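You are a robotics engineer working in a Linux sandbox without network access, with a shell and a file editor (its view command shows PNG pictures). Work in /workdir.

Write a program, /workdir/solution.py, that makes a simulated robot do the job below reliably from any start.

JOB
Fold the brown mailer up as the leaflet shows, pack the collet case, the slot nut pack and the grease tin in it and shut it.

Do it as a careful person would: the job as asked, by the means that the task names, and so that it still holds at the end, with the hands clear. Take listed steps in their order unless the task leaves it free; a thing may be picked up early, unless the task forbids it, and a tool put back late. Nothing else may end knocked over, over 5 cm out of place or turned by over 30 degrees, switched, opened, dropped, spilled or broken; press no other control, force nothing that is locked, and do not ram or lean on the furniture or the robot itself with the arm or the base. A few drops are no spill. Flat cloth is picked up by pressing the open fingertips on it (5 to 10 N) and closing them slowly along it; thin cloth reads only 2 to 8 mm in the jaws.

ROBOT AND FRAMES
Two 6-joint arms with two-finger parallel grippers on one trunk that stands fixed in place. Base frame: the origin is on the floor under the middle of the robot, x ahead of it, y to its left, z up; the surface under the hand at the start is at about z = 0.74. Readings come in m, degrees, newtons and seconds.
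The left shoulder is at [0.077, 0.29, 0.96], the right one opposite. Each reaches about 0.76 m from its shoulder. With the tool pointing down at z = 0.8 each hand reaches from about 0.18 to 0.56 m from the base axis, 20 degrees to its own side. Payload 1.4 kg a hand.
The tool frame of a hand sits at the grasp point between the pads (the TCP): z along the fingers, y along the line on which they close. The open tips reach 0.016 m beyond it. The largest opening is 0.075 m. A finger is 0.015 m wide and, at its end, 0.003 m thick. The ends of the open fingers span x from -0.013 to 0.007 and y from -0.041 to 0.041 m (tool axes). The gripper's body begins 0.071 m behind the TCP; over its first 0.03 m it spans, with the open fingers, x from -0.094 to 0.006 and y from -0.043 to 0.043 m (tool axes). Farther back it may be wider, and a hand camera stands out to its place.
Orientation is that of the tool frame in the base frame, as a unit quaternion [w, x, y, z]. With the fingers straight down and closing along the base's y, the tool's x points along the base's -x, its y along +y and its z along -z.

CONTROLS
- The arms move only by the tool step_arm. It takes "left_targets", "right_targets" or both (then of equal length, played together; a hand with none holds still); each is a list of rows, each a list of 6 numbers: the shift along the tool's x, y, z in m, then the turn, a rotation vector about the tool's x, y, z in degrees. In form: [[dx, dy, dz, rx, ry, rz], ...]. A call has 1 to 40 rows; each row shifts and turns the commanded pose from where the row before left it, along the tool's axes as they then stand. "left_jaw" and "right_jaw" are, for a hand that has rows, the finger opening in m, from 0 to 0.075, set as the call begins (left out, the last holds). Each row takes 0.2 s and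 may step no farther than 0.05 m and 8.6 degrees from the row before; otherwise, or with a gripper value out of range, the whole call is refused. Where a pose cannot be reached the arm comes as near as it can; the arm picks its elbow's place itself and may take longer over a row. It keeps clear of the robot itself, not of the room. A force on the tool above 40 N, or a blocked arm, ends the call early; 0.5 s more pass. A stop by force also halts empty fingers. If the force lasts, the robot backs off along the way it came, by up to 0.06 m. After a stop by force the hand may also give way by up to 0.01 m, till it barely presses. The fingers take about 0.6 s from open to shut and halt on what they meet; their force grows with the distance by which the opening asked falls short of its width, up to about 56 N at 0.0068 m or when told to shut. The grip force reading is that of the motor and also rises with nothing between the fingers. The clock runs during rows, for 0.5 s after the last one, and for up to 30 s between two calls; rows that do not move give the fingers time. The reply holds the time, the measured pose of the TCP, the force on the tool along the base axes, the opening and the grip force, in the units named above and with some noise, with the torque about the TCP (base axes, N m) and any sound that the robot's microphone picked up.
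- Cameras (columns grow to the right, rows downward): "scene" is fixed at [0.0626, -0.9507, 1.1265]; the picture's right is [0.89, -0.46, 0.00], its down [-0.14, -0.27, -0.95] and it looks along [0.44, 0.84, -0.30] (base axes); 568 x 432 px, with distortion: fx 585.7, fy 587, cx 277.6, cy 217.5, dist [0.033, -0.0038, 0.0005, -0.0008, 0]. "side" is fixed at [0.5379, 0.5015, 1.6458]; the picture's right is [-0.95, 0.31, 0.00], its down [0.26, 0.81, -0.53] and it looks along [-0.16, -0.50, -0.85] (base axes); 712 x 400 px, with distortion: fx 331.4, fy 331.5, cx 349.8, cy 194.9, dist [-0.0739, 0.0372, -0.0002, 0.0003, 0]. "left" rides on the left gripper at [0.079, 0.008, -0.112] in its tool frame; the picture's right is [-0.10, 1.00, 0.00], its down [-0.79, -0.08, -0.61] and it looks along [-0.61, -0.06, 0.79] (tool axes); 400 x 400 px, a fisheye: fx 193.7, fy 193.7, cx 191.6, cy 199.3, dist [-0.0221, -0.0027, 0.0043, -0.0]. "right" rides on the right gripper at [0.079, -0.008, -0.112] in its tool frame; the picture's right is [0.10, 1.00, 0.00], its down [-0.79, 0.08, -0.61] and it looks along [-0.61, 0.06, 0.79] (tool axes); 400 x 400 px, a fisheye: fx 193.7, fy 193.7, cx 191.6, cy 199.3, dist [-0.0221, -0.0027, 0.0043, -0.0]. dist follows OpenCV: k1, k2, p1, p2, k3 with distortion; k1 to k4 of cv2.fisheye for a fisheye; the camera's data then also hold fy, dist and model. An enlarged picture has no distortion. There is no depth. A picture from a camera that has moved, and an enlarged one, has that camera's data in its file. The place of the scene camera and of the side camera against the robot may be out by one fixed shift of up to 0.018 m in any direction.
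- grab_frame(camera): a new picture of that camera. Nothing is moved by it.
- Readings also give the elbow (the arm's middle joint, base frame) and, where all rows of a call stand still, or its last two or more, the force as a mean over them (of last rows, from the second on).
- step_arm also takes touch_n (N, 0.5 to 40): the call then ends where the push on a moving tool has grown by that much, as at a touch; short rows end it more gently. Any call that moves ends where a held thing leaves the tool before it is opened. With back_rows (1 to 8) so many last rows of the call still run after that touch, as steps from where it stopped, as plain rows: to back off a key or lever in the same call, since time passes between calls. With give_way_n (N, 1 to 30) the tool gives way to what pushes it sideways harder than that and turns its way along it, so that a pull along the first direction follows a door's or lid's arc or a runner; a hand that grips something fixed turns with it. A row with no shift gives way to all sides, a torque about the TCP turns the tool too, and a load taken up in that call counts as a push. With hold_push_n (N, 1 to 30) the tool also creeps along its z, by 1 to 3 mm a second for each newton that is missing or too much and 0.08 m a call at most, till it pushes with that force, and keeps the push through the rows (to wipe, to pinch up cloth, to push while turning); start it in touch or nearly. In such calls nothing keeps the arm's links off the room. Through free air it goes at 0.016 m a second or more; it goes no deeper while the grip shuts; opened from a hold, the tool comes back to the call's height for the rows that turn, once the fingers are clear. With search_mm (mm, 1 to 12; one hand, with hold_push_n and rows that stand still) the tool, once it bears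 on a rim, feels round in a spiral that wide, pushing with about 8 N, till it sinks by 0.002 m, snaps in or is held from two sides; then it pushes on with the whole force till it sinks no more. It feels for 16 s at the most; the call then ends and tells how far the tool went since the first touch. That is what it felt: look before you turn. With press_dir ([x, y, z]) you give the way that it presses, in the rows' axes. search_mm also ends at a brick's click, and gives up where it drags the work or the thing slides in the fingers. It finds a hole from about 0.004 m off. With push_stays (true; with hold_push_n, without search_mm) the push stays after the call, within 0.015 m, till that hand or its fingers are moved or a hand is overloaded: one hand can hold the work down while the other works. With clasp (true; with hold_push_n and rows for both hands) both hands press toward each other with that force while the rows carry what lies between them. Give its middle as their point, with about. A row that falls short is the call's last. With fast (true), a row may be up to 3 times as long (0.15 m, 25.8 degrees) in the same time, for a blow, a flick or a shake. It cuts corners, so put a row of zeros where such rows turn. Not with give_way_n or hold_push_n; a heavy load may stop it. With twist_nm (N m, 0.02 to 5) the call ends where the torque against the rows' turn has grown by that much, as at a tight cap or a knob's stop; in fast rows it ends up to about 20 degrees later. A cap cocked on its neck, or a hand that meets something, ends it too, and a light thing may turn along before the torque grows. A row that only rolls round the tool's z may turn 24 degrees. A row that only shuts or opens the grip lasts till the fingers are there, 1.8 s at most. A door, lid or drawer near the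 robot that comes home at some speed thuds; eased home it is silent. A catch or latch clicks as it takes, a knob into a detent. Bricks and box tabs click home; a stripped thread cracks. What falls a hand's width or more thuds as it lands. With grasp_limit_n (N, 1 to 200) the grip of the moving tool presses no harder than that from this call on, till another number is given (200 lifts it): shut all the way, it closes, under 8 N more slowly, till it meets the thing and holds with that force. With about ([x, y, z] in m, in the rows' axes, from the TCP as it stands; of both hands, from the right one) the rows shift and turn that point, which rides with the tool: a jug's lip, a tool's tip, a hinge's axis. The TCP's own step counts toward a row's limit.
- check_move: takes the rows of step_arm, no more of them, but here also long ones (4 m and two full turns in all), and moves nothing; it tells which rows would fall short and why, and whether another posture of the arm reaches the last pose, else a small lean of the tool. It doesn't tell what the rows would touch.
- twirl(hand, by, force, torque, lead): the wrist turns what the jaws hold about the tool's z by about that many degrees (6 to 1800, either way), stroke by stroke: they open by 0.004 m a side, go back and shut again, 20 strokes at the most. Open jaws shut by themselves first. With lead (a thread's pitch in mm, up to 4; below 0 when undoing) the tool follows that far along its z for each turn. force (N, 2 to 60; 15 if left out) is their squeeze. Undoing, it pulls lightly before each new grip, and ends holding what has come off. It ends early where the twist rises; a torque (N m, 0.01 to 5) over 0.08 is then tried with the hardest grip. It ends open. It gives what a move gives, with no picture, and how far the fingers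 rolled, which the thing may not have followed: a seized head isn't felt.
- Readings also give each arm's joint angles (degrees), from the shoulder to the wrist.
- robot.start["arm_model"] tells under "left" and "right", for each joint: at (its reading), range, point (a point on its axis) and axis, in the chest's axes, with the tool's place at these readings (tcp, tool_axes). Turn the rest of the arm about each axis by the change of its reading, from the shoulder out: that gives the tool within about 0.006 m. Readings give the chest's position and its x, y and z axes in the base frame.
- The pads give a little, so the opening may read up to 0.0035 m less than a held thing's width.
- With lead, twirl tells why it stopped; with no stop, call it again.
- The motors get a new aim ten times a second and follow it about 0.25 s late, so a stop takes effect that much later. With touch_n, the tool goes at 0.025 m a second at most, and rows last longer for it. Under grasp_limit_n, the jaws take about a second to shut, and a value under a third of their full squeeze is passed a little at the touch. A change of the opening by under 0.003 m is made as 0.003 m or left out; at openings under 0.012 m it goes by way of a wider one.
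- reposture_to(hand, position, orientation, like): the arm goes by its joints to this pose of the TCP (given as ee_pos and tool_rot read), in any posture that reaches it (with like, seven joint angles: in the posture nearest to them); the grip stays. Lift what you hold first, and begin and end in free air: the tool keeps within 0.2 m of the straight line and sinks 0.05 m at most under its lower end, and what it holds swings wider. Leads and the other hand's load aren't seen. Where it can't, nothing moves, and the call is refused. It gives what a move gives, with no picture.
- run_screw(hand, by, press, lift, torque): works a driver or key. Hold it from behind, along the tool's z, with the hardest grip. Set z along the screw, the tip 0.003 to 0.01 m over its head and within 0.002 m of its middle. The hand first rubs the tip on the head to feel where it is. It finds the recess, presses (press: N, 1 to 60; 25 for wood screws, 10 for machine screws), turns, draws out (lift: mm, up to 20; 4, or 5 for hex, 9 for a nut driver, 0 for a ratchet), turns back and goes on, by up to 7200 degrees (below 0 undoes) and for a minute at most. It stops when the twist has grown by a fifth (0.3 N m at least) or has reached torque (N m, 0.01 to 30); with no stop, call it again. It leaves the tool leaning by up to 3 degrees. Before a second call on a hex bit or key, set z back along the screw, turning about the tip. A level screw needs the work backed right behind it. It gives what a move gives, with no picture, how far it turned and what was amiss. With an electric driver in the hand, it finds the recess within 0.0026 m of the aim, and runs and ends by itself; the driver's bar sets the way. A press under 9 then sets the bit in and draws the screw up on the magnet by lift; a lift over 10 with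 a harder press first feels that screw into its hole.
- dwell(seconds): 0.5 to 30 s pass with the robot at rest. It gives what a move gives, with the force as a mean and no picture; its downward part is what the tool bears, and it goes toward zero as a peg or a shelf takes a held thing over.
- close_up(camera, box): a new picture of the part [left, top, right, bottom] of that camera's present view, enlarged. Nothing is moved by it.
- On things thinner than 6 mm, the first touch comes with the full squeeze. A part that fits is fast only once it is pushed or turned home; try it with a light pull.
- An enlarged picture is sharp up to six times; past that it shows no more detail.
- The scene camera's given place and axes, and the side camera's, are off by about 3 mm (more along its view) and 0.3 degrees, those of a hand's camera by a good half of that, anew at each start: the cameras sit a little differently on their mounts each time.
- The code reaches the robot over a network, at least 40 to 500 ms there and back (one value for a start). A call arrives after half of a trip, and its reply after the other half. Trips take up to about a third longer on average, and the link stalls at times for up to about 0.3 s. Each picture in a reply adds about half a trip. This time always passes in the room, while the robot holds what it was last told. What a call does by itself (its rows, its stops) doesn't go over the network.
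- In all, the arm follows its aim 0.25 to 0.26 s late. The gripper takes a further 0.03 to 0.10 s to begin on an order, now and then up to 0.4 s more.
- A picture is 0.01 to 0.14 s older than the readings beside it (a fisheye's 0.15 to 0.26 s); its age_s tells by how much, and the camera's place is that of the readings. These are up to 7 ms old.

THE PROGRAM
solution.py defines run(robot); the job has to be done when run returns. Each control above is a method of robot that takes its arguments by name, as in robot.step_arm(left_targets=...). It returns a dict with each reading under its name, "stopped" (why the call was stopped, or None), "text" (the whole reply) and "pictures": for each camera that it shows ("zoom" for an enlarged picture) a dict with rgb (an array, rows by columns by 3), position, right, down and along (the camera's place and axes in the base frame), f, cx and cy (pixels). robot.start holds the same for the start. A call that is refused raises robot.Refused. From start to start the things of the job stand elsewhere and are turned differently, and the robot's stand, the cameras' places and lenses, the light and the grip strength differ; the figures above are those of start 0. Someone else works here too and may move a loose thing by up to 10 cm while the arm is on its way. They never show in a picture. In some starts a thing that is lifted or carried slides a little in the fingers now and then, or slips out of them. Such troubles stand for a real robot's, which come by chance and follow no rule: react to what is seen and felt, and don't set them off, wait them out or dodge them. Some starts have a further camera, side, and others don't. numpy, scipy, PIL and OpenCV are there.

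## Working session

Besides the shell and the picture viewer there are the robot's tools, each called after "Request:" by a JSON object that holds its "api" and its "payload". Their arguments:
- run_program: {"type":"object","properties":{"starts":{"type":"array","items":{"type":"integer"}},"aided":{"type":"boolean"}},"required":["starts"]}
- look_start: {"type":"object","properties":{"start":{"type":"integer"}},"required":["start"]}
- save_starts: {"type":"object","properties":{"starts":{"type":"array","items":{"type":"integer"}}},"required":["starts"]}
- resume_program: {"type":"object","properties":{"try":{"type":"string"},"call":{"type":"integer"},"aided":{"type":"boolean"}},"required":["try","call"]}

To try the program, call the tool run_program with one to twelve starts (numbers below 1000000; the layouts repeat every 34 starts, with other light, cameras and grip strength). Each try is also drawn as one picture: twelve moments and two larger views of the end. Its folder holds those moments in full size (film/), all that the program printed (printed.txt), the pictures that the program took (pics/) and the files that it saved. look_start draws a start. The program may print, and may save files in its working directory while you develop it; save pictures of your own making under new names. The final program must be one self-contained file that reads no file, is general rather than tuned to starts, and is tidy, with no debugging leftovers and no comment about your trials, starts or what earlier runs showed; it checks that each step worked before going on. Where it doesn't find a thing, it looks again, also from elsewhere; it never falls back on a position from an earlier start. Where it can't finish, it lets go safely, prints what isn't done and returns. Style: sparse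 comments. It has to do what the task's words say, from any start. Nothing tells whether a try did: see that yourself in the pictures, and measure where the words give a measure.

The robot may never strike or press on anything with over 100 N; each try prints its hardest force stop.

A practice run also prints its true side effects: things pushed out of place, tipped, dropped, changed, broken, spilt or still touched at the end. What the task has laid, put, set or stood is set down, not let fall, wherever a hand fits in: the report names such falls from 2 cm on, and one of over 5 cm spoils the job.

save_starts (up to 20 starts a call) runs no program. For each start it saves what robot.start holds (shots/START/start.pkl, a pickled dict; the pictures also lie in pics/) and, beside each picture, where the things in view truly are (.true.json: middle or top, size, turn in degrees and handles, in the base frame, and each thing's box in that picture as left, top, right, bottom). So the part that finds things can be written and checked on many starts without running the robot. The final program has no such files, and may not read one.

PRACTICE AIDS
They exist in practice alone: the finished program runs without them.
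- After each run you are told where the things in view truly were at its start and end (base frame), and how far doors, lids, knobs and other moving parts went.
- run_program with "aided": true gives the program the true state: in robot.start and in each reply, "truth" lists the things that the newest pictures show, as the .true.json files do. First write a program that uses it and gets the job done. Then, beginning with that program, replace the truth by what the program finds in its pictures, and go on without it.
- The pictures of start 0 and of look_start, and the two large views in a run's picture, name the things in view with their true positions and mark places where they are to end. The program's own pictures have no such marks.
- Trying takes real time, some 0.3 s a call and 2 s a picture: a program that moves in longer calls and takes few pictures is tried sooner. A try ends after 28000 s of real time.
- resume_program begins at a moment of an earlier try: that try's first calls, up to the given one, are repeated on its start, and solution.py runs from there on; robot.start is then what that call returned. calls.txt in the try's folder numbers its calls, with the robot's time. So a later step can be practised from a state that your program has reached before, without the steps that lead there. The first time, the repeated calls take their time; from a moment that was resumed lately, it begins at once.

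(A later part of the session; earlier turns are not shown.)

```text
truly, parts that move: brown mailer lid turns from 90 (shut) to 0 (open) degrees: -0 at the start, -0.7 to 91.2 on the way, 91.2 at the end; brown mailer right lid wing turns from 90 (shut) to 0 (open) degrees: 0 at the start, -2 to 92.6 on the way, 88.8 at the end; brown mailer back wall turns from 90 (shut) to 0 (open) degrees: -0 at the start, -0.1 to 91.4 on the way, 91.3 at the end; brown mailer tuck flap turns from 90 (shut) to 0 (open) degrees: -0 at the start, -0.1 to 104.9 on the way, 88.3 at the end; brown mailer right back ear turns from 90 (shut) to 0 (open) degrees: 0 at the start, -1 to 135.1 on the way, 89.5 at the end; brown mailer left lid wing turns from 90 (shut) to 0 (open) degrees: 0 at the start, -6.5 to 89.3 on the way, 88.8 at the end; brown mailer left inner wall turns from 90 (shut) to 0 (open) degrees: 0 at the start, 0 to 106.7 on the way, 98.6 at the end; brown mailer left back ear turns from 90 (shut) to 0 (open) degrees: 0 at the start, -4.5 to 134.6 on the way, 89.5 at the end
[524] off | 411,33 y-90.0 t0 
[527] seen [398.4  38.7 -89.5] err [-12.6   5.7   0.8] lid=91/83 topR=83/77 innerR=96/100
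== saved z at call 527 t=1062

start 76: the program ran to its end; ended at 1060 s after 469 calls; force stops 0; side effects: mailer leaflet is still touched; picture: runs/093_start76/film.png
truly, at the start (base frame, m): brown mailer middle [0.318, 0.165, 0.741], turned 171.0 degrees; collet case middle [0.482, 0.022, 0.75], turned -100.0 degrees; brown mailer inside top [0.318, 0.161, 0.743], turned 171.0 degrees; slot nut pack middle [0.362, -0.258, 0.751], turned 118.0 degrees; grease tin middle [0.405, 0.39, 0.749], turned -63.0 degrees; brown mailer lid middle [0.294, 0.007, 0.741], turned to -0.0 degrees (shut 90.0, open 0.0); brown mailer tuck flap middle [0.282, -0.067, 0.741], turned to -0.0 degrees (shut 90.0, open 0.0); brown mailer right lid wing middle [0.194, 0.022, 0.741], turned to 0.0 degrees (shut 90.0, open 0.0); brown mailer back wall middle [0.306, 0.085, 0.741], turned to -0.0 degrees (shut 90.0, open 0.0); brown mailer left lid wing middle [0.394, -0.009, 0.741], turned to 0.0 degrees (shut 90.0, open 0.0); brown mailer right back ear middle [0.194, 0.104, 0.741], turned to 0.0 degrees (shut 90.0, open 0.0); brown mailer front wall middle [0.33, 0.244, 0.741], turned to 0.0 degrees (shut 90.0, open 0.0); brown mailer right front ear middle [0.218, 0.261, 0.741], turned to -0.0 degrees (shut 90.0, open 0.0); brown mailer left back ear middle [0.418, 0.069, 0.741], turned to 0.0 degrees (shut 90.0, open 0.0); brown mailer right outer wall middle [0.2, 0.183, 0.741], turned to -0.0 degrees (shut 90.0, open 0.0); brown mailer right wall top middle [0.17, 0.188, 0.741], turned to -0.0 degrees (shut 90.0, open 0.0)
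truly, at the end (base frame, m): brown mailer middle [0.389, 0.037, 0.741], turned -90.0 degrees; collet case middle [0.383, -0.011, 0.753], turned -1.0 degrees; brown mailer inside top [0.393, 0.037, 0.743], turned -90.0 degrees; slot nut pack middle [0.297, -0.316, 0.751], turned 127.0 degrees; grease tin middle [0.455, 0.471, 0.749], turned -64.0 degrees; brown mailer right lid wing middle [0.446, -0.064, 0.848], turned to 0.9 degrees (shut 90.0, open 0.0); brown mailer left lid wing middle [0.444, 0.138, 0.848], turned to 3.6 degrees (shut 90.0, open 0.0); brown mailer left wall top middle [0.389, 0.127, 0.795], turned to 81.7 degrees (shut 90.0, open 0.0); brown mailer right wall top middle [0.39, -0.053, 0.795], turned to 82.6 degrees (shut 90.0, open 0.0); brown mailer tuck flap middle [0.448, 0.037, 0.922], turned to 0.0 degrees (shut 90.0, open 0.0); brown mailer left back ear middle [0.419, 0.127, 0.767], turned to 89.5 degrees (shut 90.0, open 0.0); brown mailer right back ear middle [0.421, -0.053, 0.767], turned to 89.5 degrees (shut 90.0, open 0.0); brown mailer left outer wall middle [0.389, 0.13, 0.768], turned to 89.5 degrees (shut 90.0, open 0.0); brown mailer right outer wall middle [0.39, -0.057, 0.768], turned to 89.5 degrees (shut 90.0, open 0.0); brown mailer left inner wall middle [0.389, 0.123, 0.769], turned to 97.5 degrees (shut 90.0, open 0.0); brown mailer right inner wall middle [0.39, -0.05, 0.769], turned to 96.6 degrees (shut 90.0, open 0.0)
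truly, parts that move: brown mailer lid turns from 90 (shut) to 0 (open) degrees: -0 at the start, -1 to 8.4 on the way, -0.9 at the end; brown mailer tuck flap turns from 90 (shut) to 0 (open) degrees: -0 at the start, -0 to 0.3 on the way, 0 at the end; brown mailer right lid wing turns from 90 (shut) to 0 (open) degrees: 0 at the start, -1.8 to 2.3 on the way, 0.9 at the end; brown mailer back wall turns from 90 (shut) to 0 (open) degrees: -0 at the start, -0 to 89.2 on the way, 89.2 at the end; brown mailer left lid wing turns from 90 (shut) to 0 (open) degrees: 0 at the start, -5.5 to 32.9 on the way, 3.6 at the end; brown mailer right back ear turns from 90 (shut) to 0 (open) degrees: 0 at the start, -1.3 to 136.4 on the way, 89.5 at the end; brown mailer front wall turns from 90 (shut) to 0 (open) degrees: 0 at the start, 0 to 139.4 on the way, 89.3 at the end; brown mailer right front ear turns from 90 (shut) to 0 (open) degrees: -0 at the start, -9.8 to 140.3 on the way, 89.5 at the end
[469] seen [393.6  34.2 -90. ] err [ 4.6 -2.8 -0.4] lid=-1/2 topL=82/76 innerL=98/101 topR=83/77 innerR=97/100
FAILED Trouble('packing the slot nut pack failed') [('pack', 1705), ('attempt', 932)]
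[469]  | 389,37 y-89.7 t0

start 82: the program ran to its end; ended at 940 s after 449 calls; force stops 2, the hardest at 40 N; side effects: none; picture: runs/093_start82/film.png
truly, at the start (base frame, m): brown mailer middle [0.471, 0.086, 0.741], turned -106.0 degrees; collet case middle [0.407, -0.242, 0.75], turned 123.0 degrees; brown mailer inside top [0.474, 0.084, 0.743], turned -106.0 degrees; slot nut pack middle [0.565, -0.134, 0.751], turned -53.0 degrees; grease tin middle [0.515, 0.403, 0.749], turned 63.0 degrees; brown mailer front wall middle [0.393, 0.108, 0.741], turned to 0.0 degrees (shut 90.0, open 0.0); brown mailer left front ear middle [0.426, 0.216, 0.741], turned to -0.0 degrees (shut 90.0, open 0.0); brown mailer right front ear middle [0.363, -0.002, 0.741], turned to -0.0 degrees (shut 90.0, open 0.0); brown mailer left outer wall middle [0.504, 0.201, 0.741], turned to -0.0 degrees (shut 90.0, open 0.0); brown mailer right outer wall middle [0.438, -0.03, 0.741], turned to -0.0 degrees (shut 90.0, open 0.0); brown mailer left wall top middle [0.512, 0.23, 0.741], turned to 0.0 degrees (shut 90.0, open 0.0); brown mailer right wall top middle [0.429, -0.059, 0.741], turned to 0.0 degrees (shut 90.0, open 0.0); brown mailer left inner wall middle [0.52, 0.258, 0.741], turned to 0.0 degrees (shut 90.0, open 0.0); brown mailer back wall middle [0.548, 0.063, 0.741], turned to -0.0 degrees (shut 90.0, open 0.0); brown mailer right inner wall middle [0.421, -0.087, 0.741], turned to 0.0 degrees (shut 90.0, open 0.0); brown mailer left back ear middle [0.578, 0.173, 0.741], turned to 0.0 degrees (shut 90.0, open 0.0)
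truly, at the end (base frame, m): brown mailer middle [0.405, 0.007, 0.741], turned -93.0 degrees; collet case middle [0.399, -0.045, 0.753], turned 174.0 degrees; brown mailer inside top [0.409, 0.007, 0.743], turned -93.0 degrees; slot nut pack middle [0.404, 0.053, 0.754], turned -5.0 degrees; grease tin middle [0.395, 0.008, 0.752], turned 59.0 degrees; brown mailer left wall top middle [0.41, 0.098, 0.795], turned to 80.2 degrees (shut 90.0, open 0.0); brown mailer right wall top middle [0.4, -0.083, 0.795], turned to 82.2 degrees (shut 90.0, open 0.0); brown mailer left back ear middle [0.439, 0.096, 0.766], turned to 89.5 degrees (shut 90.0, open 0.0); brown mailer left outer wall middle [0.41, 0.101, 0.768], turned to 89.6 degrees (shut 90.0, open 0.0); brown mailer left lid wing middle [0.409, 0.09, 0.773], turned to 88.8 degrees (shut 90.0, open 0.0); brown mailer right back ear middle [0.43, -0.084, 0.766], turned to 89.5 degrees (shut 90.0, open 0.0); brown mailer left inner wall middle [0.409, 0.094, 0.77], turned to 99.0 degrees (shut 90.0, open 0.0); brown mailer right outer wall middle [0.4, -0.086, 0.768], turned to 89.5 degrees (shut 90.0, open 0.0); brown mailer right lid wing middle [0.401, -0.075, 0.773], turned to 88.8 degrees (shut 90.0, open 0.0); brown mailer right inner wall middle [0.4, -0.079, 0.769], turned to 96.9 degrees (shut 90.0, open 0.0); brown mailer left front ear middle [0.379, 0.099, 0.767], turned to 89.5 degrees (shut 90.0, open 0.0)
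truly, parts that move: brown mailer front wall turns from 90 (shut) to 0 (open) degrees: 0 at the start, 0 to 139.5 on the way, 89.2 at the end; brown mailer left front ear turns from 90 (shut) to 0 (open) degrees: -0 at the start, -4.9 to 144.9 on the way, 89.5 at the end; brown mailer right front ear turns from 90 (shut) to 0 (open) degrees: -0 at the start, -9.9 to 140.3 on the way, 89.5 at the end; brown mailer left outer wall turns from 90 (shut) to 0 (open) degrees: -0 at the start, -0.1 to 90.4 on the way, 89.6 at the end; brown mailer right outer wall turns from 90 (shut) to 0 (open) degrees: -0 at the start, -0 to 90.4 on the way, 89.5 at the end; brown mailer left wall top turns from 90 (shut) to 0 (open) degrees: 0 at the start, 0 to 90 on the way, 80.2 at the end; brown mailer right wall top turns from 90 (shut) to 0 (open) degrees: 0 at the start, 0 to 97.2 on the way, 82.2 at the end; brown mailer left inner wall turns from 90 (shut) to 0 (open) degrees: 0 at the start, 0 to 109.6 on the way, 99 at the end
[446] off | 405,7 y-93.0 t0 
[449] seen [400.4  14.8 -91.6] err [-4.6  7.8  1.5] lid=91/83 topR=82/79
== saved z at call 449 t=939

start 83: the program ran to its end; ended at 869 s after 419 calls; force stops 0; side effects: none; picture: runs/093_start83/film.png
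truly, at the start (base frame, m): brown mailer middle [0.421, -0.093, 0.741], turned 23.0 degrees; collet case middle [0.416, -0.319, 0.75], turned 101.0 degrees; brown mailer inside top [0.419, -0.089, 0.743], turned 23.0 degrees; slot nut pack middle [0.337, -0.385, 0.751], turned 91.0 degrees; grease tin middle [0.332, 0.259, 0.749], turned 2.0 degrees; brown mailer left lid wing middle [0.265, 0.016, 0.741], turned to 0.0 degrees (shut 90.0, open 0.0); brown mailer left back ear middle [0.286, -0.064, 0.741], turned to 0.0 degrees (shut 90.0, open 0.0); brown mailer lid middle [0.359, 0.054, 0.741], turned to -0.0 degrees (shut 90.0, open 0.0); brown mailer tuck flap middle [0.33, 0.123, 0.741], turned to -0.0 degrees (shut 90.0, open 0.0); brown mailer back wall middle [0.39, -0.019, 0.741], turned to -0.0 degrees (shut 90.0, open 0.0); brown mailer left front ear middle [0.347, -0.21, 0.741], turned to -0.0 degrees (shut 90.0, open 0.0); brown mailer left outer wall middle [0.31, -0.139, 0.741], turned to -0.0 degrees (shut 90.0, open 0.0); brown mailer left wall top middle [0.283, -0.151, 0.741], turned to -0.0 degrees (shut 90.0, open 0.0); brown mailer left inner wall middle [0.256, -0.162, 0.741], turned to -0.0 degrees (shut 90.0, open 0.0); brown mailer right lid wing middle [0.452, 0.094, 0.741], turned to 0.0 degrees (shut 90.0, open 0.0); brown mailer front wall middle [0.452, -0.167, 0.741], turned to 0.0 degrees (shut 90.0, open 0.0)
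truly, at the end (base frame, m): brown mailer middle [0.406, 0.034, 0.741], turned -88.0 degrees; collet case middle [0.406, -0.017, 0.753], turned -178.0 degrees; brown mailer inside top [0.41, 0.034, 0.743], turned -88.0 degrees; slot nut pack middle [0.4, 0.081, 0.754], turned -176.0 degrees; grease tin middle [0.394, 0.035, 0.752], turned 12.0 degrees; brown mailer right wall top middle [0.41, -0.056, 0.795], turned to 81.3 degrees (shut 90.0, open 0.0); brown mailer left wall top middle [0.403, 0.124, 0.795], turned to 80.5 degrees (shut 90.0, open 0.0); brown mailer right back ear middle [0.44, -0.055, 0.766], turned to 89.5 degrees (shut 90.0, open 0.0); brown mailer right outer wall middle [0.41, -0.059, 0.768], turned to 89.5 degrees (shut 90.0, open 0.0); brown mailer left back ear middle [0.433, 0.125, 0.766], turned to 89.5 degrees (shut 90.0, open 0.0); brown mailer right lid wing middle [0.41, -0.048, 0.773], turned to 88.8 degrees (shut 90.0, open 0.0); brown mailer right inner wall middle [0.41, -0.052, 0.77], turned to 97.8 degrees (shut 90.0, open 0.0); brown mailer left outer wall middle [0.403, 0.128, 0.768], turned to 89.5 degrees (shut 90.0, open 0.0); brown mailer left lid wing middle [0.403, 0.117, 0.773], turned to 88.8 degrees (shut 90.0, open 0.0); brown mailer left inner wall middle [0.403, 0.121, 0.77], turned to 98.6 degrees (shut 90.0, open 0.0); brown mailer right front ear middle [0.379, -0.057, 0.767], turned to 89.5 degrees (shut 90.0, open 0.0)
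truly, parts that move: brown mailer left lid wing turns from 90 (shut) to 0 (open) degrees: 0 at the start, -6.9 to 90.5 on the way, 88.8 at the end; brown mailer left back ear turns from 90 (shut) to 0 (open) degrees: 0 at the start, -4.1 to 133.1 on the way, 89.5 at the end; brown mailer lid turns from 90 (shut) to 0 (open) degrees: -0 at the start, -0.8 to 91.1 on the way, 91.1 at the end; brown mailer tuck flap turns from 90 (shut) to 0 (open) degrees: -0 at the start, -0 to 113.9 on the way, 88.4 at the end; brown mailer back wall turns from 90 (shut) to 0 (open) degrees: -0 at the start, -0 to 91.5 on the way, 91.4 at the end; brown mailer left front ear turns from 90 (shut) to 0 (open) degrees: -0 at the start, -4.7 to 141.3 on the way, 89.5 at the end; brown mailer left outer wall turns from 90 (shut) to 0 (open) degrees: -0 at the start, -0 to 90.4 on the way, 89.5 at the end; brown mailer left wall top turns from 90 (shut) to 0 (open) degrees: -0 at the start, -0.2 to 96.9 on the way, 80.5 at the end
[416] off | 406,34 y-88.2 t0 
[419] seen [397.3  26.6 -89.6] err [-8.7 -7.4 -1.7] lid=91/83
== saved z at call 419 t=869

start 84: the program ran to its end; ended at 1196 s after 593 calls; force stops 0; side effects: none; picture: runs/093_start84/film.png
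truly, at the start (base frame, m): brown mailer middle [0.466, 0.046, 0.741], turned -156.0 degrees; collet case middle [0.487, -0.252, 0.75], turned -88.0 degrees; brown mailer inside top [0.468, 0.043, 0.743], turned -156.0 degrees; slot nut pack middle [0.407, -0.246, 0.751], turned 85.0 degrees; grease tin middle [0.347, 0.173, 0.749], turned 97.0 degrees; brown mailer right front ear middle [0.33, 0.073, 0.741], turned to -0.0 degrees (shut 90.0, open 0.0); brown mailer right lid wing middle [0.439, -0.141, 0.741], turned to 0.0 degrees (shut 90.0, open 0.0); brown mailer right back ear middle [0.395, -0.072, 0.741], turned to 0.0 degrees (shut 90.0, open 0.0); brown mailer right outer wall middle [0.356, -0.002, 0.741], turned to -0.0 degrees (shut 90.0, open 0.0); brown mailer front wall middle [0.434, 0.12, 0.741], turned to 0.0 degrees (shut 90.0, open 0.0); brown mailer right wall top middle [0.329, -0.014, 0.741], turned to 0.0 degrees (shut 90.0, open 0.0); brown mailer right inner wall middle [0.302, -0.026, 0.741], turned to 0.0 degrees (shut 90.0, open 0.0); brown mailer lid middle [0.531, -0.099, 0.741], turned to -0.0 degrees (shut 90.0, open 0.0); brown mailer back wall middle [0.499, -0.027, 0.741], turned to -0.0 degrees (shut 90.0, open 0.0); brown mailer tuck flap middle [0.561, -0.168, 0.741], turned to -0.0 degrees (shut 90.0, open 0.0); brown mailer left front ear middle [0.538, 0.165, 0.741], turned to -0.0 degrees (shut 90.0, open 0.0)
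truly, at the end (base frame, m): brown mailer middle [0.403, 0.028, 0.741], turned -87.0 degrees; collet case middle [0.405, -0.023, 0.753], turned 3.0 degrees; brown mailer inside top [0.407, 0.028, 0.743], turned -87.0 degrees; slot nut pack middle [0.396, 0.081, 0.754], turned -5.0 degrees; grease tin middle [0.394, 0.032, 0.752], turned 106.0 degrees; brown mailer right wall top middle [0.408, -0.062, 0.795], turned to 81.7 degrees (shut 90.0, open 0.0); brown mailer left wall top middle [0.399, 0.118, 0.795], turned to 80.3 degrees (shut 90.0, open 0.0); brown mailer right lid wing middle [0.403, -0.055, 0.795], turned to 88.1 degrees (shut 90.0, open 0.0); brown mailer left lid wing middle [0.395, 0.11, 0.795], turned to 88.1 degrees (shut 90.0, open 0.0); brown mailer right back ear middle [0.437, -0.061, 0.766], turned to 89.5 degrees (shut 90.0, open 0.0); brown mailer right outer wall middle [0.408, -0.066, 0.768], turned to 89.5 degrees (shut 90.0, open 0.0); brown mailer left back ear middle [0.428, 0.119, 0.766], turned to 89.5 degrees (shut 90.0, open 0.0); brown mailer left outer wall middle [0.398, 0.121, 0.768], turned to 89.6 degrees (shut 90.0, open 0.0); brown mailer left inner wall middle [0.399, 0.114, 0.77], turned to 98.8 degrees (shut 90.0, open 0.0); brown mailer right front ear middle [0.378, -0.064, 0.766], turned to 89.5 degrees (shut 90.0, open 0.0); brown mailer left front ear middle [0.369, 0.116, 0.766], turned to 89.5 degrees (shut 90.0, open 0.0)
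truly, parts that move: brown mailer right front ear turns from 90 (shut) to 0 (open) degrees: -0 at the start, -9.9 to 141.2 on the way, 89.5 at the end; brown mailer right lid wing turns from 90 (shut) to 0 (open) degrees: 0 at the start, -0.6 to 90.6 on the way, 88.1 at the end; brown mailer right back ear turns from 90 (shut) to 0 (open) degrees: 0 at the start, -1 to 134.7 on the way, 89.5 at the end; brown mailer right outer wall turns from 90 (shut) to 0 (open) degrees: -0 at the start, -0 to 90.5 on the way, 89.5 at the end; brown mailer front wall turns from 90 (shut) to 0 (open) degrees: 0 at the start, -0.1 to 139.4 on the way, 91.1 at the end; brown mailer right wall top turns from 90 (shut) to 0 (open) degrees: 0 at the start, 0 to 98 on the way, 81.7 at the end; brown mailer right inner wall turns from 90 (shut) to 0 (open) degrees: 0 at the start, 0 to 110.5 on the way, 97.4 at the end; brown mailer lid turns from 90 (shut) to 0 (open) degrees: -0 at the start, -1 to 86.8 on the way, 68.7 at the end
[590] off | 403,28 y-87.2 t0 lid=69 tuck=44
[593] seen [397.5  31.4 -86.9] err [-5.5  3.4  0.2] 
== saved z at call 593 t=1196

start 85: the program ran to its end; ended at 1466 s after 787 calls; force stops 0; side effects: none; picture: runs/093_start85/film.png
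truly, at the start (base frame, m): brown mailer middle [0.412, 0.118, 0.741], turned -18.0 degrees; collet case middle [0.312, -0.294, 0.75], turned -72.0 degrees; brown mailer inside top [0.414, 0.122, 0.743], turned -18.0 degrees; slot nut pack middle [0.395, -0.338, 0.751], turned -36.0 degrees; grease tin middle [0.286, 0.376, 0.749], turned -42.0 degrees; brown mailer front wall middle [0.388, 0.041, 0.741], turned to 0.0 degrees (shut 90.0, open 0.0); brown mailer left outer wall middle [0.298, 0.155, 0.741], turned to -0.0 degrees (shut 90.0, open 0.0); brown mailer left wall top middle [0.27, 0.164, 0.741], turned to 0.0 degrees (shut 90.0, open 0.0); brown mailer left front ear middle [0.28, 0.077, 0.741], turned to -0.0 degrees (shut 90.0, open 0.0); brown mailer left inner wall middle [0.242, 0.173, 0.741], turned to 0.0 degrees (shut 90.0, open 0.0); brown mailer left back ear middle [0.329, 0.228, 0.741], turned to 0.0 degrees (shut 90.0, open 0.0); brown mailer right front ear middle [0.496, 0.007, 0.741], turned to -0.0 degrees (shut 90.0, open 0.0); brown mailer back wall middle [0.437, 0.194, 0.741], turned to -0.0 degrees (shut 90.0, open 0.0); brown mailer left lid wing middle [0.366, 0.302, 0.741], turned to 0.0 degrees (shut 90.0, open 0.0); brown mailer lid middle [0.462, 0.269, 0.741], turned to -0.0 degrees (shut 90.0, open 0.0); brown mailer right outer wall middle [0.526, 0.081, 0.741], turned to -0.0 degrees (shut 90.0, open 0.0)
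truly, at the end (base frame, m): brown mailer middle [0.402, 0.023, 0.741], turned -91.0 degrees; collet case middle [0.312, -0.294, 0.75], turned -72.0 degrees; brown mailer inside top [0.406, 0.023, 0.743], turned -91.0 degrees; slot nut pack middle [0.395, -0.338, 0.751], turned -36.0 degrees; grease tin middle [0.286, 0.376, 0.749], turned -42.0 degrees; brown mailer right lid wing middle [0.472, -0.08, 0.847], turned to -0.4 degrees (shut 90.0, open 0.0); brown mailer left lid wing middle [0.475, 0.123, 0.847], turned to -1.2 degrees (shut 90.0, open 0.0); brown mailer right wall top middle [0.399, -0.104, 0.787], turned to 34.8 degrees (shut 90.0, open 0.0); brown mailer right inner wall middle [0.4, -0.079, 0.799], turned to 73.4 degrees (shut 90.0, open 0.0); brown mailer tuck flap middle [0.485, 0.021, 0.92], turned to 0.1 degrees (shut 90.0, open 0.0); brown mailer right back ear middle [0.435, -0.072, 0.77], turned to 79.3 degrees (shut 90.0, open 0.0); brown mailer left inner wall middle [0.405, 0.202, 0.743], turned to 0.1 degrees (shut 90.0, open 0.0); brown mailer left back ear middle [0.439, 0.116, 0.77], turned to 79.7 degrees (shut 90.0, open 0.0); brown mailer right outer wall middle [0.4, -0.087, 0.762], turned to 51.8 degrees (shut 90.0, open 0.0); brown mailer left wall top middle [0.404, 0.173, 0.742], turned to 0.2 degrees (shut 90.0, open 0.0); brown mailer lid middle [0.473, 0.021, 0.846], turned to 0.1 degrees (shut 90.0, open 0.0)
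truly, parts that move: brown mailer front wall turns from 90 (shut) to 0 (open) degrees: 0 at the start, -0.2 to 140 on the way, 83.6 at the end; brown mailer left outer wall turns from 90 (shut) to 0 (open) degrees: -0 at the start, -0 to 2.4 on the way, 0.9 at the end; brown mailer left wall top turns from 90 (shut) to 0 (open) degrees: 0 at the start, 0 to 0.4 on the way, 0.2 at the end; brown mailer left front ear turns from 90 (shut) to 0 (open) degrees: -0 at the start, -4.8 to 143.8 on the way, 85.2 at the end; brown mailer left inner wall turns from 90 (shut) to 0 (open) degrees: 0 at the start, -0.1 to 0.2 on the way, 0.1 at the end; brown mailer left back ear turns from 90 (shut) to 0 (open) degrees: 0 at the start, -4.6 to 135.1 on the way, 79.7 at the end; brown mailer right front ear turns from 90 (shut) to 0 (open) degrees: -0 at the start, -11 to 145.1 on the way, 86 at the end; brown mailer back wall turns from 90 (shut) to 0 (open) degrees: -0 at the start, -0 to 90 on the way, 80.5 at the end
[787] seen [402.4  14.4 -91.7] err [ 0.4 -8.6 -0.3] beL=80/74 outerR=52/68 innerR=73/83
FAILED Trouble('rolling a side wall in failed') [('fold_sides', 1665), ('attempt', 932)]
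[787]  | 402,23 y-91.3 t0

start 91: the program ran to its end; ended at 971 s after 479 calls; force stops 0; side effects: none; picture: runs/093_start91/film.png
truly, at the start (base frame, m): brown mailer middle [0.562, 0.044, 0.741], turned 112.0 degrees; collet case middle [0.43, -0.187, 0.75], turned 170.0 degrees; brown mailer inside top [0.558, 0.043, 0.743], turned 112.0 degrees; slot nut pack middle [0.442, -0.283, 0.751], turned 119.0 degrees; grease tin middle [0.354, 0.423, 0.749], turned 92.0 degrees; brown mailer left lid wing middle [0.451, -0.11, 0.741], turned to 0.0 degrees (shut 90.0, open 0.0); brown mailer tuck flap middle [0.344, -0.044, 0.741], turned to -0.0 degrees (shut 90.0, open 0.0); brown mailer lid middle [0.414, -0.015, 0.741], turned to -0.0 degrees (shut 90.0, open 0.0); brown mailer left back ear middle [0.531, -0.09, 0.741], turned to 0.0 degrees (shut 90.0, open 0.0); brown mailer right lid wing middle [0.375, 0.078, 0.741], turned to 0.0 degrees (shut 90.0, open 0.0); brown mailer back wall middle [0.487, 0.014, 0.741], turned to -0.0 degrees (shut 90.0, open 0.0); brown mailer right back ear middle [0.446, 0.12, 0.741], turned to 0.0 degrees (shut 90.0, open 0.0); brown mailer left outer wall middle [0.607, -0.067, 0.741], turned to -0.0 degrees (shut 90.0, open 0.0); brown mailer left wall top middle [0.618, -0.095, 0.741], turned to 0.0 degrees (shut 90.0, open 0.0); brown mailer left inner wall middle [0.629, -0.122, 0.741], turned to 0.0 degrees (shut 90.0, open 0.0); leaflet middle [0.63, -0.397, 0.873], turned -94.0 degrees
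truly, at the end (base frame, m): brown mailer middle [0.401, 0.025, 0.741], turned -92.0 degrees; collet case middle [0.4, -0.025, 0.753], turned 178.0 degrees; brown mailer inside top [0.405, 0.025, 0.743], turned -92.0 degrees; slot nut pack middle [0.402, 0.08, 0.754], turned 170.0 degrees; grease tin middle [0.391, 0.029, 0.752], turned 90.0 degrees; brown mailer left wall top middle [0.405, 0.115, 0.795], turned to 80.2 degrees (shut 90.0, open 0.0); brown mailer right wall top middle [0.397, -0.065, 0.795], turned to 82.0 degrees (shut 90.0, open 0.0); brown mailer left back ear middle [0.435, 0.114, 0.766], turned to 89.5 degrees (shut 90.0, open 0.0); brown mailer right back ear middle [0.427, -0.066, 0.766], turned to 89.5 degrees (shut 90.0, open 0.0); brown mailer left outer wall middle [0.405, 0.119, 0.768], turned to 89.6 degrees (shut 90.0, open 0.0); brown mailer left lid wing middle [0.405, 0.108, 0.773], turned to 88.8 degrees (shut 90.0, open 0.0); brown mailer left inner wall middle [0.405, 0.112, 0.77], turned to 99.0 degrees (shut 90.0, open 0.0); brown mailer right outer wall middle [0.397, -0.068, 0.768], turned to 89.5 degrees (shut 90.0, open 0.0); brown mailer right lid wing middle [0.398, -0.057, 0.773], turned to 88.8 degrees (shut 90.0, open 0.0); brown mailer right inner wall middle [0.398, -0.061, 0.769], turned to 97.2 degrees (shut 90.0, open 0.0); brown mailer left front ear middle [0.374, 0.117, 0.767], turned to 89.5 degrees (shut 90.0, open 0.0)
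truly, parts that move: brown mailer left lid wing turns from 90 (shut) to 0 (open) degrees: 0 at the start, -6.4 to 92 on the way, 88.8 at the end; brown mailer tuck flap turns from 90 (shut) to 0 (open) degrees: -0 at the start, -0 to 107.1 on the way, 88.3 at the end; brown mailer lid turns from 90 (shut) to 0 (open) degrees: -0 at the start, -0.5 to 91.2 on the way, 91.2 at the end; brown mailer left back ear turns from 90 (shut) to 0 (open) degrees: 0 at the start, -4.2 to 130.8 on the way, 89.5 at the end; brown mailer right lid wing turns from 90 (shut) to 0 (open) degrees: 0 at the start, -0.8 to 90.5 on the way, 88.8 at the end; brown mailer back wall turns from 90 (shut) to 0 (open) degrees: -0 at the start, -0 to 91.4 on the way, 91.4 at the end; brown mailer right back ear turns from 90 (shut) to 0 (open) degrees: 0 at the start, -1.1 to 135.2 on the way, 89.5 at the end; brown mailer left outer wall turns from 90 (shut) to 0 (open) degrees: -0 at the start, -0 to 90.4 on the way, 89.6 at the end
[476] off | 401,25 y-92.4 t0 
[479] seen [396.3  31.  -91.8] err [-4.7  6.   0.6] lid=91/83
== saved z at call 479 t=971

start 93: the program ran to its end; ended at 1211 s after 598 calls; force stops 0; side effects: none; picture: runs/093_start93/film.png
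truly, at the start (base frame, m): brown mailer middle [0.367, -0.035, 0.741], turned -25.0 degrees; collet case middle [0.222, -0.348, 0.75], turned -17.0 degrees; brown mailer inside top [0.369, -0.031, 0.743], turned -25.0 degrees; slot nut pack middle [0.253, -0.206, 0.751], turned -170.0 degrees; grease tin middle [0.238, 0.28, 0.749], turned -63.0 degrees; brown mailer front wall middle [0.333, -0.107, 0.741], turned to 0.0 degrees (shut 90.0, open 0.0); brown mailer right front ear middle [0.436, -0.155, 0.741], turned to -0.0 degrees (shut 90.0, open 0.0); brown mailer left outer wall middle [0.259, 0.017, 0.741], turned to -0.0 degrees (shut 90.0, open 0.0); brown mailer left wall top middle [0.232, 0.029, 0.741], turned to 0.0 degrees (shut 90.0, open 0.0); brown mailer left back ear middle [0.299, 0.085, 0.741], turned to 0.0 degrees (shut 90.0, open 0.0); brown mailer left inner wall middle [0.206, 0.042, 0.741], turned to 0.0 degrees (shut 90.0, open 0.0); brown mailer left front ear middle [0.231, -0.058, 0.741], turned to -0.0 degrees (shut 90.0, open 0.0); brown mailer back wall middle [0.402, 0.038, 0.741], turned to -0.0 degrees (shut 90.0, open 0.0); brown mailer left lid wing middle [0.345, 0.154, 0.741], turned to 0.0 degrees (shut 90.0, open 0.0); brown mailer right outer wall middle [0.476, -0.086, 0.741], turned to -0.0 degrees (shut 90.0, open 0.0); brown mailer right wall top middle [0.503, -0.099, 0.741], turned to 0.0 degrees (shut 90.0, open 0.0)
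truly, at the end (base frame, m): brown mailer middle [0.363, 0.087, 0.741], turned -90.0 degrees; collet case middle [0.222, -0.348, 0.75], turned -17.0 degrees; brown mailer inside top [0.367, 0.087, 0.743], turned -90.0 degrees; slot nut pack middle [0.253, -0.206, 0.751], turned -170.0 degrees; grease tin middle [0.238, 0.28, 0.749], turned -63.0 degrees; brown mailer right lid wing middle [0.436, -0.014, 0.846], turned to -1.3 degrees (shut 90.0, open 0.0); brown mailer left lid wing middle [0.434, 0.188, 0.847], turned to 0.3 degrees (shut 90.0, open 0.0); brown mailer right wall top middle [0.363, -0.04, 0.787], turned to 38.5 degrees (shut 90.0, open 0.0); brown mailer right inner wall middle [0.363, -0.015, 0.799], turned to 70.4 degrees (shut 90.0, open 0.0); brown mailer left inner wall middle [0.362, 0.266, 0.742], turned to 0.0 degrees (shut 90.0, open 0.0); brown mailer left wall top middle [0.362, 0.236, 0.742], turned to 0.1 degrees (shut 90.0, open 0.0); brown mailer right back ear middle [0.399, -0.008, 0.77], turned to 79.1 degrees (shut 90.0, open 0.0); brown mailer left back ear middle [0.398, 0.181, 0.77], turned to 79.7 degrees (shut 90.0, open 0.0); brown mailer left front ear middle [0.329, 0.178, 0.769], turned to 86.4 degrees (shut 90.0, open 0.0); brown mailer tuck flap middle [0.447, 0.087, 0.92], turned to 0.0 degrees (shut 90.0, open 0.0); brown mailer right outer wall middle [0.363, -0.023, 0.762], turned to 51.8 degrees (shut 90.0, open 0.0)
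truly, parts that move: brown mailer front wall turns from 90 (shut) to 0 (open) degrees: 0 at the start, -0.1 to 139.8 on the way, 83.5 at the end; brown mailer right front ear turns from 90 (shut) to 0 (open) degrees: -0 at the start, -10.6 to 140.9 on the way, 83.4 at the end; brown mailer left outer wall turns from 90 (shut) to 0 (open) degrees: -0 at the start, -0 to 1.3 on the way, 0 at the end; brown mailer left wall top turns from 90 (shut) to 0 (open) degrees: 0 at the start, -0.1 to 0.2 on the way, 0.1 at the end; brown mailer left back ear turns from 90 (shut) to 0 (open) degrees: 0 at the start, -4.5 to 134.1 on the way, 79.7 at the end; brown mailer left inner wall turns from 90 (shut) to 0 (open) degrees: 0 at the start, -0.1 to 0.1 on the way, 0 at the end; brown mailer left front ear turns from 90 (shut) to 0 (open) degrees: -0 at the start, -4.5 to 145.8 on the way, 86.4 at the end; brown mailer back wall turns from 90 (shut) to 0 (open) degrees: -0 at the start, -0 to 89.5 on the way, 80.4 at the end
[598] seen [360.4  89.5 -89.6] err [-2.6  2.5  0.4] feL=86/75 topR=38/55 innerR=70/53
FAILED Trouble('rolling a side wall in failed') [('fold_sides', 1665), ('attempt', 932)]
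[598]  | 363,87 y-90.0 t0

start 96: the program ran to its end; ended at 1177 s after 595 calls; force stops 1, the hardest at 40 N; side effects: mailer right side is still touched; mailer right inner is still touched; mailer left side is still touched; mailer left inner is still touched; picture: runs/093_start96/film.png
truly, at the start (base frame, m): brown mailer middle [0.368, 0.208, 0.741], turned 56.0 degrees; collet case middle [0.41, -0.129, 0.75], turned 136.0 degrees; brown mailer inside top [0.365, 0.211, 0.743], turned 56.0 degrees; slot nut pack middle [0.299, -0.048, 0.751], turned 150.0 degrees; grease tin middle [0.238, 0.478, 0.749], turned 173.0 degrees; brown mailer right lid wing middle [0.293, 0.383, 0.741], turned to 0.0 degrees (shut 90.0, open 0.0); brown mailer left inner wall middle [0.266, 0.061, 0.741], turned to 0.0 degrees (shut 90.0, open 0.0); brown mailer left wall top middle [0.283, 0.085, 0.741], turned to 0.0 degrees (shut 90.0, open 0.0); brown mailer lid middle [0.236, 0.299, 0.741], turned to -0.0 degrees (shut 90.0, open 0.0); brown mailer right back ear middle [0.367, 0.347, 0.741], turned to 0.0 degrees (shut 90.0, open 0.0); brown mailer left outer wall middle [0.3, 0.11, 0.741], turned to -0.0 degrees (shut 90.0, open 0.0); brown mailer tuck flap middle [0.174, 0.341, 0.741], turned to -0.0 degrees (shut 90.0, open 0.0); brown mailer left front ear middle [0.369, 0.07, 0.741], turned to -0.0 degrees (shut 90.0, open 0.0); brown mailer back wall middle [0.301, 0.254, 0.741], turned to -0.0 degrees (shut 90.0, open 0.0); brown mailer left back ear middle [0.238, 0.16, 0.741], turned to 0.0 degrees (shut 90.0, open 0.0); brown mailer right outer wall middle [0.436, 0.307, 0.741], turned to -0.0 degrees (shut 90.0, open 0.0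)
truly, at the end (base frame, m): brown mailer middle [0.369, 0.027, 0.741], turned -92.0 degrees; collet case middle [0.305, -0.43, 0.75], turned -109.0 degrees; brown mailer inside top [0.373, 0.027, 0.743], turned -92.0 degrees; slot nut pack middle [0.264, -0.291, 0.751], turned -110.0 degrees; grease tin middle [0.362, 0.51, 0.749], turned 93.0 degrees; brown mailer right outer wall middle [0.366, -0.066, 0.768], turned to 89.9 degrees (shut 90.0, open 0.0); brown mailer right inner wall middle [0.366, -0.06, 0.77], turned to 99.5 degrees (shut 90.0, open 0.0); brown mailer left front ear middle [0.343, 0.118, 0.766], turned to 89.7 degrees (shut 90.0, open 0.0); brown mailer left inner wall middle [0.373, 0.114, 0.77], turned to 105.5 degrees (shut 90.0, open 0.0); brown mailer left outer wall middle [0.373, 0.12, 0.768], turned to 90.3 degrees (shut 90.0, open 0.0); brown mailer right front ear middle [0.335, -0.062, 0.766], turned to 89.5 degrees (shut 90.0, open 0.0); brown mailer right wall top middle [0.366, -0.063, 0.795], turned to 81.0 degrees (shut 90.0, open 0.0); brown mailer left wall top middle [0.373, 0.116, 0.795], turned to 74.8 degrees (shut 90.0, open 0.0); brown mailer left back ear middle [0.405, 0.116, 0.768], turned to 89.7 degrees (shut 90.0, open 0.0); brown mailer front wall middle [0.316, 0.029, 0.768], turned to 90.5 degrees (shut 90.0, open 0.0); brown mailer right lid wing middle [0.424, -0.077, 0.848], turned to -0.2 degrees (shut 90.0, open 0.0)
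truly, parts that move: brown mailer right lid wing turns from 90 (shut) to 0 (open) degrees: 0 at the start, -8.2 to 9.2 on the way, -0.2 at the end; brown mailer left inner wall turns from 90 (shut) to 0 (open) degrees: 0 at the start, -0.1 to 112.5 on the way, 105.5 at the end; brown mailer left wall top turns from 90 (shut) to 0 (open) degrees: 0 at the start, -0.1 to 98.1 on the way, 74.8 at the end; brown mailer lid turns from 90 (shut) to 0 (open) degrees: -0 at the start, -0.6 to 6.6 on the way, -0.2 at the end; brown mailer right back ear turns from 90 (shut) to 0 (open) degrees: 0 at the start, -1.1 to 135.2 on the way, 89.5 at the end; brown mailer left outer wall turns from 90 (shut) to 0 (open) degrees: -0 at the start, -0.4 to 90.5 on the way, 90.3 at the end; brown mailer tuck flap turns from 90 (shut) to 0 (open) degrees: -0 at the start, -0 to 0.2 on the way, 0.1 at the end; brown mailer left front ear turns from 90 (shut) to 0 (open) degrees: -0 at the start, -3.9 to 144.5 on the way, 89.7 at the end
[594] slid 10 at [-92  -8  14] F [ 0 -1 -7] w8.7 | 369,27 y-92.2 t0 
  [595] text: left hand short: row 2 (row 2: the arm would meet the robot's body; short by 0.011 m and 2.0 degrees)
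too many stops

start 99: the program ran to its end; ended at 1219 s after 565 calls; force stops 0; side effects: none; picture: runs/093_start99/film.png
truly, at the start (base frame, m): brown mailer middle [0.413, 0.152, 0.741], turned 2.0 degrees; collet case middle [0.283, -0.217, 0.75], turned 105.0 degrees; brown mailer inside top [0.413, 0.156, 0.743], turned 2.0 degrees; slot nut pack middle [0.461, -0.067, 0.751], turned -178.0 degrees; grease tin middle [0.291, 0.496, 0.749], turned -119.0 degrees; brown mailer left front ear middle [0.303, 0.068, 0.741], turned to -0.0 degrees (shut 90.0, open 0.0); brown mailer left back ear middle [0.297, 0.227, 0.741], turned to 0.0 degrees (shut 90.0, open 0.0); brown mailer left wall top middle [0.264, 0.146, 0.741], turned to 0.0 degrees (shut 90.0, open 0.0); brown mailer left outer wall middle [0.293, 0.147, 0.741], turned to -0.0 degrees (shut 90.0, open 0.0); brown mailer left inner wall middle [0.234, 0.145, 0.741], turned to 0.0 degrees (shut 90.0, open 0.0); brown mailer left lid wing middle [0.306, 0.308, 0.741], turned to 0.0 degrees (shut 90.0, open 0.0); brown mailer back wall middle [0.41, 0.233, 0.741], turned to -0.0 degrees (shut 90.0, open 0.0); brown mailer front wall middle [0.417, 0.072, 0.741], turned to 0.0 degrees (shut 90.0, open 0.0); brown mailer lid middle [0.407, 0.311, 0.741], turned to -0.0 degrees (shut 90.0, open 0.0); brown mailer tuck flap middle [0.404, 0.387, 0.741], turned to -0.0 degrees (shut 90.0, open 0.0); brown mailer right back ear middle [0.523, 0.236, 0.741], turned to 0.0 degrees (shut 90.0, open 0.0)
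truly, at the end (base frame, m): brown mailer middle [0.407, 0.032, 0.741], turned -91.0 degrees; collet case middle [0.404, -0.018, 0.753], turned -3.0 degrees; brown mailer inside top [0.411, 0.032, 0.743], turned -91.0 degrees; slot nut pack middle [0.403, 0.078, 0.754], turned 178.0 degrees; grease tin middle [0.396, 0.036, 0.752], turned 178.0 degrees; brown mailer left wall top middle [0.409, 0.123, 0.795], turned to 81.5 degrees (shut 90.0, open 0.0); brown mailer right wall top middle [0.405, -0.058, 0.795], turned to 79.4 degrees (shut 90.0, open 0.0); brown mailer left back ear middle [0.439, 0.122, 0.766], turned to 89.5 degrees (shut 90.0, open 0.0); brown mailer right back ear middle [0.435, -0.058, 0.766], turned to 89.5 degrees (shut 90.0, open 0.0); brown mailer left outer wall middle [0.409, 0.126, 0.768], turned to 89.5 degrees (shut 90.0, open 0.0); brown mailer right outer wall middle [0.405, -0.061, 0.768], turned to 89.6 degrees (shut 90.0, open 0.0); brown mailer left lid wing middle [0.409, 0.115, 0.773], turned to 88.8 degrees (shut 90.0, open 0.0); brown mailer left inner wall middle [0.409, 0.119, 0.77], turned to 97.7 degrees (shut 90.0, open 0.0); brown mailer right lid wing middle [0.405, -0.05, 0.773], turned to 88.8 degrees (shut 90.0, open 0.0); brown mailer right inner wall middle [0.405, -0.054, 0.77], turned to 99.7 degrees (shut 90.0, open 0.0); leaflet middle [0.572, -0.354, 0.873], turned -96.0 degrees
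truly, parts that move: brown mailer left front ear turns from 90 (shut) to 0 (open) degrees: -0 at the start, -3.6 to 143.6 on the way, 89.5 at the end; brown mailer left back ear turns from 90 (shut) to 0 (open) degrees: 0 at the start, -4.5 to 137 on the way, 89.5 at the end; brown mailer left wall top turns from 90 (shut) to 0 (open) degrees: 0 at the start, 0 to 98.5 on the way, 81.5 at the end; brown mailer left outer wall turns from 90 (shut) to 0 (open) degrees: -0 at the start, -0.4 to 90.4 on the way, 89.5 at the end; brown mailer left inner wall turns from 90 (shut) to 0 (open) degrees: 0 at the start, -1.4 to 107.5 on the way, 97.7 at the end; brown mailer left lid wing turns from 90 (shut) to 0 (open) degrees: 0 at the start, -5.6 to 91.3 on the way, 88.8 at the end; brown mailer back wall turns from 90 (shut) to 0 (open) degrees: -0 at the start, -0 to 91.4 on the way, 91.4 at the end; brown mailer front wall turns from 90 (shut) to 0 (open) degrees: 0 at the start, -0.1 to 139.2 on the way, 89.1 at the end
[562] off | 407,32 y-91.2 t0 
[565] seen [397.2  34.9 -90.7] err [-9.8  2.9  0.5] lid=91/82 outerL=90/85
== saved z at call 565 t=1218
```

```bash
cd /workdir && ls && wc -l src/*.py && cat dev/q.sh && cat dev/b.sh && ls runs | tail -20
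```

```text
__pycache__
dev
pics
runs
shots
solution.py
src
start0
tmp
  141 src/a_geom.py
   49 src/b_model.py
  219 src/c_robot.py
  320 src/d_vision.py
  203 src/e_job.py
  314 src/f_move.py
  421 src/g_fold.py
   39 src/h_pack.py
   89 src/i_close.py
   16 src/j_main.py
 1811 total
#!/bin/bash
# q.sh RUN_startN AFTER_PATTERN LINES
awk "/$2/{f=1} f" /workdir/runs/$1/log.txt | sed 's/ t0 */ /; s/  */ /g; s/\[ /[/g; s/(the readings.*//' | grep -v "${4:-^xxx}" | cut -c1-${W:-135} | head -${3:-30}
#!/bin/bash
cd /workdir; cat src/*.py dev/aid.py "$@" > solution.py; python3 -m py_compile solution.py && echo ok
085_start41
086_start41
087_start41
088_start41
089_start41
090_start41
091_start36
092_start36
093_start68
093_start69
093_start72
093_start76
093_start82
093_start83
093_start84
093_start85
093_start91
093_start93
093_start96
093_start99
```

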